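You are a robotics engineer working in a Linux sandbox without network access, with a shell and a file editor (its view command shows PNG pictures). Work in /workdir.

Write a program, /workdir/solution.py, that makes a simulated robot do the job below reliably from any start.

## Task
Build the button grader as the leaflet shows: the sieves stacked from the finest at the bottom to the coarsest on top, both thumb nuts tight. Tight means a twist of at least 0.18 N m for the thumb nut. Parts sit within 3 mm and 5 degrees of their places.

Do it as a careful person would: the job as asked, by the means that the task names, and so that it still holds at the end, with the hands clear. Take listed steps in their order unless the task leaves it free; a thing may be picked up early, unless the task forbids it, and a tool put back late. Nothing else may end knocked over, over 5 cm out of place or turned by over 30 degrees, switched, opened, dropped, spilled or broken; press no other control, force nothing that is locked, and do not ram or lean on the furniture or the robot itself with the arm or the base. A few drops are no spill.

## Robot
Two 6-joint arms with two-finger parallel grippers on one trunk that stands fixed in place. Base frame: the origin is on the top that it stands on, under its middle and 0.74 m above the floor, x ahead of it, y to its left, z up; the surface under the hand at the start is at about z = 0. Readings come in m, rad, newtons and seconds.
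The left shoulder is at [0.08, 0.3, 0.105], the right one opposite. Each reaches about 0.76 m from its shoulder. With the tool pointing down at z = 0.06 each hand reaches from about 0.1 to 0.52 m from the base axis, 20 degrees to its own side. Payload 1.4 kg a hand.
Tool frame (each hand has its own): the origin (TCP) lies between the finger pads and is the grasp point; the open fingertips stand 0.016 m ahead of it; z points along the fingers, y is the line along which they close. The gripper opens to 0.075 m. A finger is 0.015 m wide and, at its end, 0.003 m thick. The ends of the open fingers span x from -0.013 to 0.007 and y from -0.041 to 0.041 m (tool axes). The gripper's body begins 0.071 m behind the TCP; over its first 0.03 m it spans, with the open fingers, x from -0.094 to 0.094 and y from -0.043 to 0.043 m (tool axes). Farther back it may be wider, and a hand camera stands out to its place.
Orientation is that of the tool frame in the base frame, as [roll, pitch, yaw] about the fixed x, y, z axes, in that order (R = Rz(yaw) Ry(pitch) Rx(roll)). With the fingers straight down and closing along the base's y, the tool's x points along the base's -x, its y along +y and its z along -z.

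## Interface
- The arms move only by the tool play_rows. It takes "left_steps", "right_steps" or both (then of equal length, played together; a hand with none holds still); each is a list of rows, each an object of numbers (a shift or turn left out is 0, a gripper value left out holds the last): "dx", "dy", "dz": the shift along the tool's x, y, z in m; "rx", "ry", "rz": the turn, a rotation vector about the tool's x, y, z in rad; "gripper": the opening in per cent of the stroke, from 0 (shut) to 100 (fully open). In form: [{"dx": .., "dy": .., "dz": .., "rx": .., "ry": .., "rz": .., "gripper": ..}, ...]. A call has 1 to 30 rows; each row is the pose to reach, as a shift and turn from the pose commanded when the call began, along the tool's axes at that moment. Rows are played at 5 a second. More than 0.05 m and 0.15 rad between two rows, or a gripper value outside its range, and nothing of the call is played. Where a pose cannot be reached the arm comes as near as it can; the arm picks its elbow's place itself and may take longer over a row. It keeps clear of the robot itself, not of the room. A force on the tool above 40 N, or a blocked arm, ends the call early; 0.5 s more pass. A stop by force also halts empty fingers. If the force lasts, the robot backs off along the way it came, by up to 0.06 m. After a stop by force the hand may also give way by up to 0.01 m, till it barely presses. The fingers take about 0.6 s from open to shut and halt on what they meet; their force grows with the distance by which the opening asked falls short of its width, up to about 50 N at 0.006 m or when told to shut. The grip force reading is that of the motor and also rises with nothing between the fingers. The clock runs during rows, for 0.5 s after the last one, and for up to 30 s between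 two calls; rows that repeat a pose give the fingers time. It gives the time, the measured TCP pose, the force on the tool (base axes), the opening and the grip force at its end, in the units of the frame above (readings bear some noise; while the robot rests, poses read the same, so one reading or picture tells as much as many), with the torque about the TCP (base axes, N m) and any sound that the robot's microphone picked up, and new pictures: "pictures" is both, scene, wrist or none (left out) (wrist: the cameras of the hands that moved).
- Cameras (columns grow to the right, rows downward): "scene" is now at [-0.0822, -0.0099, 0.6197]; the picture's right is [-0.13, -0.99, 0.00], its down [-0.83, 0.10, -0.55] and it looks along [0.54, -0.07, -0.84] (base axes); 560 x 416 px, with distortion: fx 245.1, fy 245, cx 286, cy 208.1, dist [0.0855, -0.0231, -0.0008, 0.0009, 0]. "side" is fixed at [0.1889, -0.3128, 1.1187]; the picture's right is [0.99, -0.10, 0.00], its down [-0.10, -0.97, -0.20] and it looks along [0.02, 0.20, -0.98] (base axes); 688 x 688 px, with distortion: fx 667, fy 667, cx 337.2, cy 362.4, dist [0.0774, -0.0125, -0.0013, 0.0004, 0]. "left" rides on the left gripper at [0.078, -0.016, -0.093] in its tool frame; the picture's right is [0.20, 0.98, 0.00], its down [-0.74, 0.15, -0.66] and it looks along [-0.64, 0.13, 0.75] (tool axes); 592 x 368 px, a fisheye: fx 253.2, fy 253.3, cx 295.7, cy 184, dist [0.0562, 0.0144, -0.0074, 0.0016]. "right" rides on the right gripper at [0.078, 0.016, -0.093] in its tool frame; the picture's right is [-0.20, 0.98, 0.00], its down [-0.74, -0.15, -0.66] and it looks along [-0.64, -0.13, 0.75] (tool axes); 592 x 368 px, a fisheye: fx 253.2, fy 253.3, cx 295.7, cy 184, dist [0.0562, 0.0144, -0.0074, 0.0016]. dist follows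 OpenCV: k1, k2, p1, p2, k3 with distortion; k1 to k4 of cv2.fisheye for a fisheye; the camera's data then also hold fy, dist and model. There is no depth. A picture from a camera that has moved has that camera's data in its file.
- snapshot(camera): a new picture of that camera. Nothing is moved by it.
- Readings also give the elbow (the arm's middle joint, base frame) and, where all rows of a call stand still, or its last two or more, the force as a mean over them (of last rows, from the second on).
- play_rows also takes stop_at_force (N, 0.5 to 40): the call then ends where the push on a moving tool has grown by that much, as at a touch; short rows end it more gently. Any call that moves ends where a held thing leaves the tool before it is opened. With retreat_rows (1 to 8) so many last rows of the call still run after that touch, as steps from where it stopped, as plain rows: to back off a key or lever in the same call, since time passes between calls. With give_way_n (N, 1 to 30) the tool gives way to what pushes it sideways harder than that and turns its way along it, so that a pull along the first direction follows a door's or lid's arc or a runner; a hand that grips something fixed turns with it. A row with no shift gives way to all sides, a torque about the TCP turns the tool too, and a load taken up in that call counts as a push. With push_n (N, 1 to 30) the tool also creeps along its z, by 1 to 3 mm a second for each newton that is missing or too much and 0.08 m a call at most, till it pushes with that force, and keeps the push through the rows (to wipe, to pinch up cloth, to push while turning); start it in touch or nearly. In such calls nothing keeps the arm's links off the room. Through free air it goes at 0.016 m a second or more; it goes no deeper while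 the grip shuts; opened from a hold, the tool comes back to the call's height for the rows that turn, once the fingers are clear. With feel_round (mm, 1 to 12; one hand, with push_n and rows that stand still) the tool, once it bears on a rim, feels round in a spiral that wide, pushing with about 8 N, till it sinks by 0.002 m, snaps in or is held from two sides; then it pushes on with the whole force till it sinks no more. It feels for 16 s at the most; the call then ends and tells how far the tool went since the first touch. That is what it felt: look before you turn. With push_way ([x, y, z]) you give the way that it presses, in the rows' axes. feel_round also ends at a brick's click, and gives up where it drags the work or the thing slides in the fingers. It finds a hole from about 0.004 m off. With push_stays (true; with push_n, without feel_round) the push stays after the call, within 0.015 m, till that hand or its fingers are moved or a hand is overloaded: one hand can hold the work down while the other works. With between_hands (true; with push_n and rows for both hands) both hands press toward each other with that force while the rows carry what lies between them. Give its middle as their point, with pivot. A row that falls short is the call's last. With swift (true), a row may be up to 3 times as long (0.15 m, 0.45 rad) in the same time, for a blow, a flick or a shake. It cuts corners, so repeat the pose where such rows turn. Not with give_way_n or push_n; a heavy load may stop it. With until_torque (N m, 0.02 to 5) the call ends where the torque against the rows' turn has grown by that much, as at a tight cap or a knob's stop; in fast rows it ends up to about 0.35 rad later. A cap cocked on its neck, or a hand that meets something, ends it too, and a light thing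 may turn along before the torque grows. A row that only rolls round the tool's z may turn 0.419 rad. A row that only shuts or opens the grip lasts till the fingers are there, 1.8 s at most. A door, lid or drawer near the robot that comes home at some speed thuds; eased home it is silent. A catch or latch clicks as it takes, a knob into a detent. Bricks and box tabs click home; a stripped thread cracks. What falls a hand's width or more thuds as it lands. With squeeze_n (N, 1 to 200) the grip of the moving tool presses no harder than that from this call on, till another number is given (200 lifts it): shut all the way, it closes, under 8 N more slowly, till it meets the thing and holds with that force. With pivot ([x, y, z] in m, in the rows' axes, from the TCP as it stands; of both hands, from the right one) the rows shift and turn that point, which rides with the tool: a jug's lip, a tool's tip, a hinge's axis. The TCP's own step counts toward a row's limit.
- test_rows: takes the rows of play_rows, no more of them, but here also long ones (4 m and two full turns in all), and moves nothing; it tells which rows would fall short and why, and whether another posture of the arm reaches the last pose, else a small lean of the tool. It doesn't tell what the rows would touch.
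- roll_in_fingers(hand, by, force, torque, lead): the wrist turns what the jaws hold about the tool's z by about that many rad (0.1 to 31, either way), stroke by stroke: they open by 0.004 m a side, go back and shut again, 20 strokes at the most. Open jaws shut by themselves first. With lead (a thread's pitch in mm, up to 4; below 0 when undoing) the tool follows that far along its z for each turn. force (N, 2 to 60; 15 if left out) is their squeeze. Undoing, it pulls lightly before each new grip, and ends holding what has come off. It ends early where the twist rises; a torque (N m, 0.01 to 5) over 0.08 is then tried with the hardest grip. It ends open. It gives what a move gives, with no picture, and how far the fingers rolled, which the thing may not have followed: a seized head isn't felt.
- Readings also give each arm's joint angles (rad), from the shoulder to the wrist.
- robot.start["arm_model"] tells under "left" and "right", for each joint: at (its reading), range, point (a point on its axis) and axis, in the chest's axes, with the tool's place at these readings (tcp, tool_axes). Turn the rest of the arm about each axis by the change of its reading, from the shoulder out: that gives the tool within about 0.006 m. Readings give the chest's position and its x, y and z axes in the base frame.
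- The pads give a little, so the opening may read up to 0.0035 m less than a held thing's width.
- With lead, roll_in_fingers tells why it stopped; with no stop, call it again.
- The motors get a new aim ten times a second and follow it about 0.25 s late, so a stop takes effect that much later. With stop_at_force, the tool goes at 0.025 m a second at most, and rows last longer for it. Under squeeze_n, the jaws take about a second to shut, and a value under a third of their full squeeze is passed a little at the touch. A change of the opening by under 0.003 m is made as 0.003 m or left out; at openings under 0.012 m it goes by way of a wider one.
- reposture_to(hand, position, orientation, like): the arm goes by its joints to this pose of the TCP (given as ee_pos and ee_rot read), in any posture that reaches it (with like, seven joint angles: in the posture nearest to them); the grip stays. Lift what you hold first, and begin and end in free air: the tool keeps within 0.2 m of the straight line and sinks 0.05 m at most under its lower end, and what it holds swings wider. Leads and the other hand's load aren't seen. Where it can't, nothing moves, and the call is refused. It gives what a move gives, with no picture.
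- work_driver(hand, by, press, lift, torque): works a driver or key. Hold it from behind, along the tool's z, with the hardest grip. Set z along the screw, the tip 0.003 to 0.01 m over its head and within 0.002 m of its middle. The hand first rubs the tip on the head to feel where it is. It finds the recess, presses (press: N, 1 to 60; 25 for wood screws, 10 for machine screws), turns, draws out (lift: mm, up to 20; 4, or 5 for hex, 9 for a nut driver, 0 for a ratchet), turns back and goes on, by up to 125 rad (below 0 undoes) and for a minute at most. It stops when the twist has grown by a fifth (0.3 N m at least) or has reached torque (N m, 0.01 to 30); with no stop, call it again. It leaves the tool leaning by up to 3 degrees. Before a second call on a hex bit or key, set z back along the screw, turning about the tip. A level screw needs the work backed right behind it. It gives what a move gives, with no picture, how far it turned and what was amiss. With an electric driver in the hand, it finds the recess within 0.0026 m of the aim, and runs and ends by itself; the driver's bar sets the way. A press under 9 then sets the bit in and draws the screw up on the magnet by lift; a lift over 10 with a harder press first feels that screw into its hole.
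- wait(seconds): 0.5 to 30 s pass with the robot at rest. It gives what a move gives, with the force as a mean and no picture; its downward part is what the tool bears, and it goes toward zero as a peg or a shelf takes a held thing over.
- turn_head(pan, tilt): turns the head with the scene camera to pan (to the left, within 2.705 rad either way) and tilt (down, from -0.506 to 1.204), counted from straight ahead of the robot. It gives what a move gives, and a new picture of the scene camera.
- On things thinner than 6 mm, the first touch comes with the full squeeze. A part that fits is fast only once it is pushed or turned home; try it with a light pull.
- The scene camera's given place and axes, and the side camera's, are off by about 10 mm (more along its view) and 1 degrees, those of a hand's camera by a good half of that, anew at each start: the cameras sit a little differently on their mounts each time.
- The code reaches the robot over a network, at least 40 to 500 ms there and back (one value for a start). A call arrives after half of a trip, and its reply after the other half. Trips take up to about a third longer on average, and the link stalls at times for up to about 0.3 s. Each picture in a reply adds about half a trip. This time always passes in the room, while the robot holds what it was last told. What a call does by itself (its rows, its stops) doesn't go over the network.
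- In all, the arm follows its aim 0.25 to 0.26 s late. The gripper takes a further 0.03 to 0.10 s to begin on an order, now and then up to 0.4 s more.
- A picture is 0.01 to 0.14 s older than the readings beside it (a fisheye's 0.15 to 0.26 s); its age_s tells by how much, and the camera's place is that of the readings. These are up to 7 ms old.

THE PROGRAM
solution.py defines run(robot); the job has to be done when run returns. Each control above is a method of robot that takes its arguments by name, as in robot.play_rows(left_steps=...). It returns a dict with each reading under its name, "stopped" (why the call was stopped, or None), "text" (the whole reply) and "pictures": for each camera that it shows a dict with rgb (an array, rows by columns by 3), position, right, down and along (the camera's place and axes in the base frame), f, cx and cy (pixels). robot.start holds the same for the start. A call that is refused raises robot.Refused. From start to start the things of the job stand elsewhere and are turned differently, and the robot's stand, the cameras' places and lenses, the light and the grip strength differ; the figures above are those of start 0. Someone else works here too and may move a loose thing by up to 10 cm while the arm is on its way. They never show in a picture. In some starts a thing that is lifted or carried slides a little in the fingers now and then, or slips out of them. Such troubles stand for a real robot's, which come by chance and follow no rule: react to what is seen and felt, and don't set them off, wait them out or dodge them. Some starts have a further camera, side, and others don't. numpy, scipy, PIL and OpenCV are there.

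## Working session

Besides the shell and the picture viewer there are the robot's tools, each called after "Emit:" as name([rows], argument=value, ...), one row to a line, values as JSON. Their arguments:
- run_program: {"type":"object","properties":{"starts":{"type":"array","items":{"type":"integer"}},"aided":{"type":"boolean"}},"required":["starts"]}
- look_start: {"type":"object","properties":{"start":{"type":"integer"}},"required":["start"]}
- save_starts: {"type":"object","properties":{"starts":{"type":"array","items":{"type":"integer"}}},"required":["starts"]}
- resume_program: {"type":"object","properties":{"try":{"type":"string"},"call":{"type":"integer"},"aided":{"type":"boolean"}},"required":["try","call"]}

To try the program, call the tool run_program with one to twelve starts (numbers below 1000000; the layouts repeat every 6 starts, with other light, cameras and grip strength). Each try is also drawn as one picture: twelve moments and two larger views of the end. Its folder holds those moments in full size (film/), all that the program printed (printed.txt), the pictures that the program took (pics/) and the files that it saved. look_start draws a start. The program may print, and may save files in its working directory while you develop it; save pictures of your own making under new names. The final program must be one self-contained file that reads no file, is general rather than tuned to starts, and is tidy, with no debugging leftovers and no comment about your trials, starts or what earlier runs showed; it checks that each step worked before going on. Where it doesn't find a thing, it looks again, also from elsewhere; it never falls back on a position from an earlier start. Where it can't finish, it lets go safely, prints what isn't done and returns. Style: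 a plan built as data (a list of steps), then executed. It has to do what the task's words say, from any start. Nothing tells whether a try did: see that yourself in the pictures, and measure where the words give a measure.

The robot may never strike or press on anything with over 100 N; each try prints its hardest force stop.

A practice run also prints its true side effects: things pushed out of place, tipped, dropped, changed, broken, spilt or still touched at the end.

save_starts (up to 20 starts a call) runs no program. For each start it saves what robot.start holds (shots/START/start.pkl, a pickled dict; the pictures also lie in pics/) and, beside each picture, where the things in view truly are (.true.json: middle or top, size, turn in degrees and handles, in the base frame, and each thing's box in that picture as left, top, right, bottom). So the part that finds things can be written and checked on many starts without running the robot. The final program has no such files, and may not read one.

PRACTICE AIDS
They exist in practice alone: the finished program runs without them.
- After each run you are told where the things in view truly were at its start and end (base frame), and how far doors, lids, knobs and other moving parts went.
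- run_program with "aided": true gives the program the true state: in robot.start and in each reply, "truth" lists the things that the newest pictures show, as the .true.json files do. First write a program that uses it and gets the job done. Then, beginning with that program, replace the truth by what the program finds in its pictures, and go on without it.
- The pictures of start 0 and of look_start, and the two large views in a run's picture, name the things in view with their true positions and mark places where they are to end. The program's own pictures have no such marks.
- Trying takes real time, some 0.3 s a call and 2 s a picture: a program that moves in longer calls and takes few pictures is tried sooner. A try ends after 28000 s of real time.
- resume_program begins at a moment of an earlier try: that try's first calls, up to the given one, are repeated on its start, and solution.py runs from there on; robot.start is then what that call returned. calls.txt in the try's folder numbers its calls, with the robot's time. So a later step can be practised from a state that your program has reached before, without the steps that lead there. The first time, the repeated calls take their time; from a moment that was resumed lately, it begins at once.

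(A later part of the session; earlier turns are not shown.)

View /workdir/view/l45b.png

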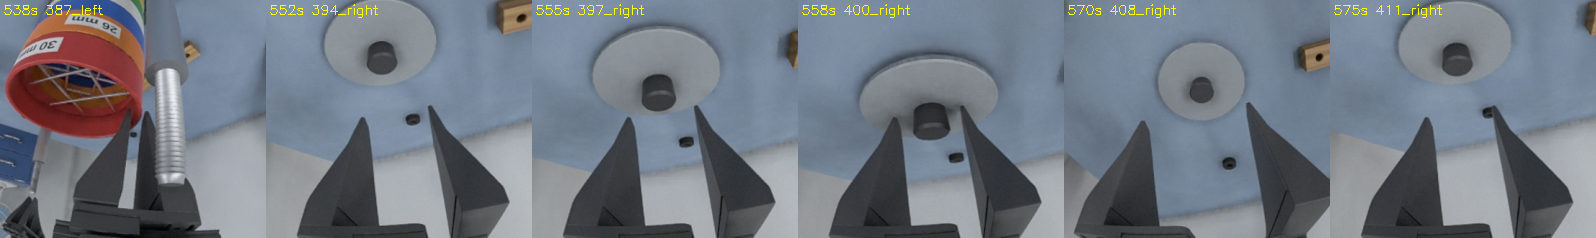

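View /workdir/view/ends.png

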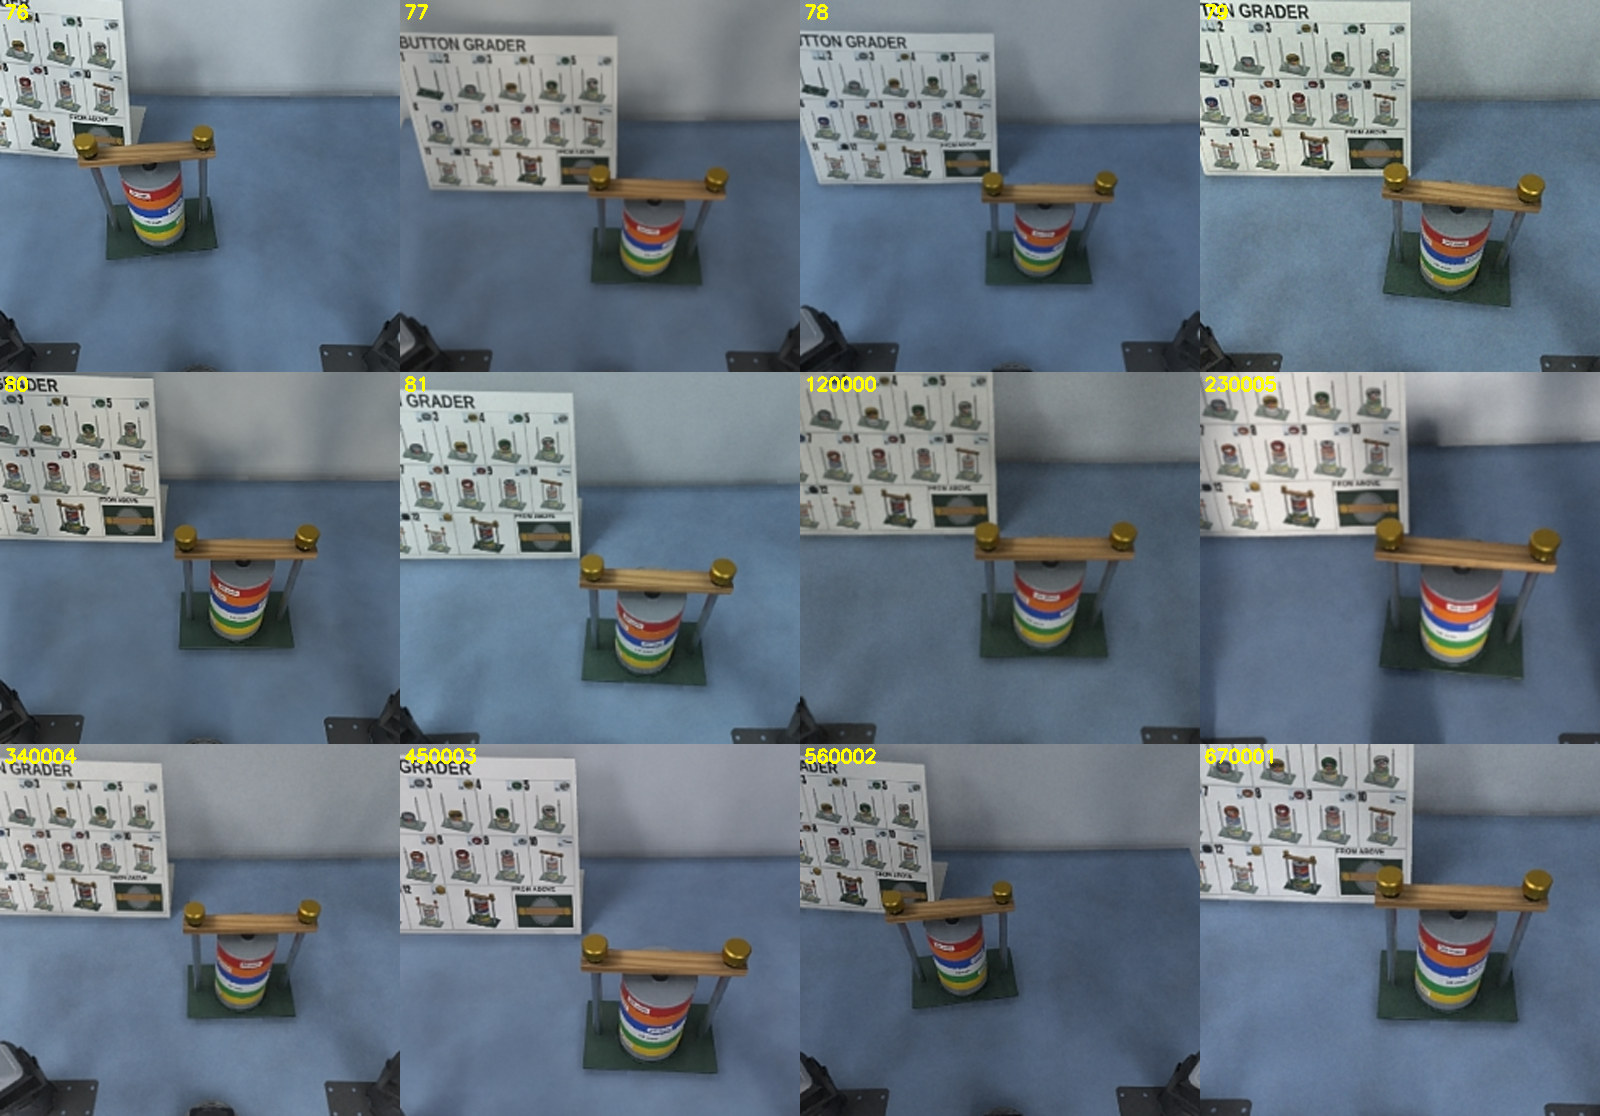

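```bash
cd /workdir; cmp solution.py runs/039_start76/solution.py && echo "same as the one run"; grep -nE "open\(|truth|imwrite|pickle|aided|start [0-9]|trial|debug|TODO|DEV|earlier run" solution.py | head; grep -nE "^(import|from) " solution.py; grep -n "print(" solution.py; python3 -m pyflakes solution.py 2>&1 | head; f=$(ls shots/*/pics/*.true.json | head -1); head -c 500 $f; echo; tail -95 solution.py
python3 - <<'E'
import math
D={76:((328,84),[(327,85)]*6+[(328,85)]*2),
77:((282,-72),[(281,-72),(280,-72),(280,-72),(280,-73),(281,-73),(280,-73),(281,-73),(281,-72)]),
78:((269,-57),[(269,-57),(268,-57),(268,-57),(268,-56),(268,-56),(268,-57),(268,-56),(268,-56)]),
79:((246,-65),[(246,-65),(246,-66),(245,-65),(245,-65),(245,-65),(245,-65),(245,-65),(246,-64)]),
80:((281,-57),[(281,-57),(280,-57),(280,-57),(280,-58),(280,-57),(280,-57),(280,-57),(280,-57)]),
81:((235,-69),[(235,-69),(235,-69),(236,-68),(235,-68),(235,-68),(235,-68),(235,-68),(236,-68)]),
120000:((269,-57),[(268,-57),(268,-57),(268,-57),(267,-57),(268,-57),(268,-56),(268,-56),(269,-56)]),
230005:((247,-65),[(246,-65),(246,-66),(245,-66),(246,-66),(246,-66),(246,-65),(246,-65),(246,-65)]),
340004:((280,-58),[(279,-57),(279,-57),(278,-57),(278,-57),(279,-57),(279,-57),(279,-57),(280,-57)]),
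450003:((234,-70),[(233,-69),(232,-70),(232,-69),(232,-68),(233,-68),(233,-68),(233,-69),(233,-69)]),
560002:((328,84),[(328,84),(327,84),(327,84),(328,84),(328,84),(328,84),(328,85),(328,85)]),
670001:((282,-72),[(281,-72),(281,-72),(280,-72),(280,-72),(281,-73),(281,-73),(281,-72),(281,-72)])}
for s,(b,p) in D.items(): print(s, round(max(math.dist(b,q) for q in p),1), round(max(math.dist(a,q) for a,q in zip([b]+p,p)),1))
E
```

```text
same as the one run
7:import itertools
9:import cv2
10:import numpy as np
11:from scipy.spatial.distance import cdist
12:from scipy.spatial.transform import Rotation
2061:            print(f"Trying to {what}: {trouble}.")
2069:            print("Not done: " + "; ".join(what for what, *_ in plan[done:]) + ".")
2071:    print("The grader is built.")
python3.13: No module named pyflakes
{"time_s": 0.0, "things": [{"name": "grader base", "centre": [0.27, -0.057, 0.118], "size": [0.216, 0.128, 0.237], "yaw": -90.0, "tilt": 0, "foot_top_z": [0.0, 0.237], "box": [16, -83, 87, 7]}, {"name": "catch pan", "centre": [0.182, -0.241, 0.013], "size": [0.1, 0.1, 0.026], "yaw": -84.0, "tilt": 0, "foot_top_z": [0.0, 0.026]}, {"name": "sieve", "centre": [0.368, 0.26, 0.015], "size": [0.1, 0.1, 0.03], "yaw": -117.0, "tilt": 0, "foot_top_z": [0.0, 0.03], "box": [189, -20, 341, 122]}, {"name": "
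        self.base.loosen(spread(0.8, 0.0, 0.0, 0.6))
        for _ in range(2):
            if self.look(arm.name, things=self.scene.built()).get(nut, 0.0) > FOUND:
                return
            nut.loosen(spread(2.0, 2.0, 0.0, 0.0))
        self.scene.lose(nut)
        raise Trouble(f"the {nut.name} is not seen on its stud")

    # ---- when something has gone wrong

    def put_back(self, arm):
        """Set the held part down where it was taken from the table."""
        thing, hold = arm.held, HOLDS[arm.held.shape]
        grip = inverse(thing.local)
        upright = tool_pose(grip[:3, 3], heading_of(grip), np.clip(np.pi - lean_of(grip), 15 * DEG, 50 * DEG))
        sunk = apply(upright @ thing.local, thing.shape.corners)[:, 2].min()

        def spot(yaw, lift):
            return raised(self.homes[thing] @ flat(0, 0, 0, yaw) @ upright, lift - sunk)

        yaw = self.best_turn(arm, thing, hold.narrow, lambda yaw: [spot(yaw, 0.0), spot(yaw, HOVER)], Space.WALL_X)[1]
        self.park(self.other(arm))
        self.go(arm, spot(yaw, HOVER))
        self.body.line(arm, spot(yaw, -1.5 * MM), 0.3, free=False)
        self.body.grip(arm, hold.narrow)
        arm.held = None
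        thing.put(Ground, flat(*thing.pose[:2, 3], 0.0, yaw_of(thing.pose)),
                  spread(4.0, 0.1, 0.1, 3.0 * bool(thing.shape.period)))
        self.rise(arm, HOVER)

    def recover(self):
        """Get both hands empty and clear; a part that had to be put back may have shifted the base."""
        for arm in self.arms.values():
            if arm.held and not HOLDS[arm.held.shape].fits(arm.opening):
                self.scene.lose(arm.held)
                arm.held = None
            if self.space.gauge(arm, arm.joints[None], arm.opening)[0][0] < Space.MARGIN / 2:
                self.rise(arm, 40 * MM)
            if arm.held:
                self.put_back(arm)
                self.park(arm)
                self.check_base()

    def retire(self):
        self.recover()
        for arm in self.arms.values():
            self.park(arm)


# ---------------------------------------------------------------- the plan

TRIES = 7
STUDS = {"left": POST_X, "right": -POST_X}
NUT_SEATS = {side: Seat(226, 8, sweep=60, x=x) for side, x in STUDS.items()}
PLAN = [
    *((f"calibrate the {side} camera", Worker.calibrate, side) for side in HANDS),
    ("find the parts", Worker.survey),
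    ("set the pan into the ring", Worker.install, "pan", Seat(8.7, 4), Worker.nest),
    *((f"stack the {sieve}", Worker.install, sieve, Seat(28.7 + 24 * k, SPIGOT, 45.7, 5, 1.5), Worker.nest)
      for k, sieve in enumerate(SIEVES)),
    ("put the lid on", Worker.install, "lid", Seat(172.7, SPIGOT, 45.7, 5, 0.8), Worker.nest),
    ("put the bar over the studs", Worker.install, "bar", Seat(SHOULDER, STUD_TOP - SHOULDER), Worker.slip_on),
    *((f"put the {side} washer on", Worker.install, f"{side} washer", Seat(216, STUD_TOP - 216, x=x), Worker.slip_on)
      for side, x in STUDS.items()),
    *((f"start the {side} nut", Worker.mount, f"{side} nut", seat) for side, seat in NUT_SEATS.items()),
    *((f"tighten the {side} nut", Worker.tighten, f"{side} nut", seat) for side, seat in NUT_SEATS.items()),
    ("take the hands clear", Worker.retire),
    ("check the grader", Worker.review),
]


def attempt(worker, what, action, *arguments):
    """Carry out one step, with fresh tries where it goes wrong; tells whether it is done."""
    for worker.failures in range(TRIES):
        try:
            if worker.failures:
                worker.recover()
            action(worker, *arguments)
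            return True
        except (Trouble, worker.robot.Refused) as trouble:
            print(f"Trying to {what}: {trouble}.")
    return False


def execute(worker, plan):
    for done, step in enumerate(plan):
        if not attempt(worker, *step):
            attempt(worker, "let go safely", Worker.retire)
            print("Not done: " + "; ".join(what for what, *_ in plan[done:]) + ".")
            return
    print("The grader is built.")


def run(robot):
    execute(Worker(robot), PLAN)
76 1.4 1.4
77 2.2 1.0
78 1.4 1.0
79 1.0 1.4
80 1.4 1.0
81 1.4 1.4
120000 2.0 1.0
230005 2.2 1.0
340004 2.2 1.4
450003 2.8 1.4
560002 1.0 1.0
670001 2.0 1.4
```

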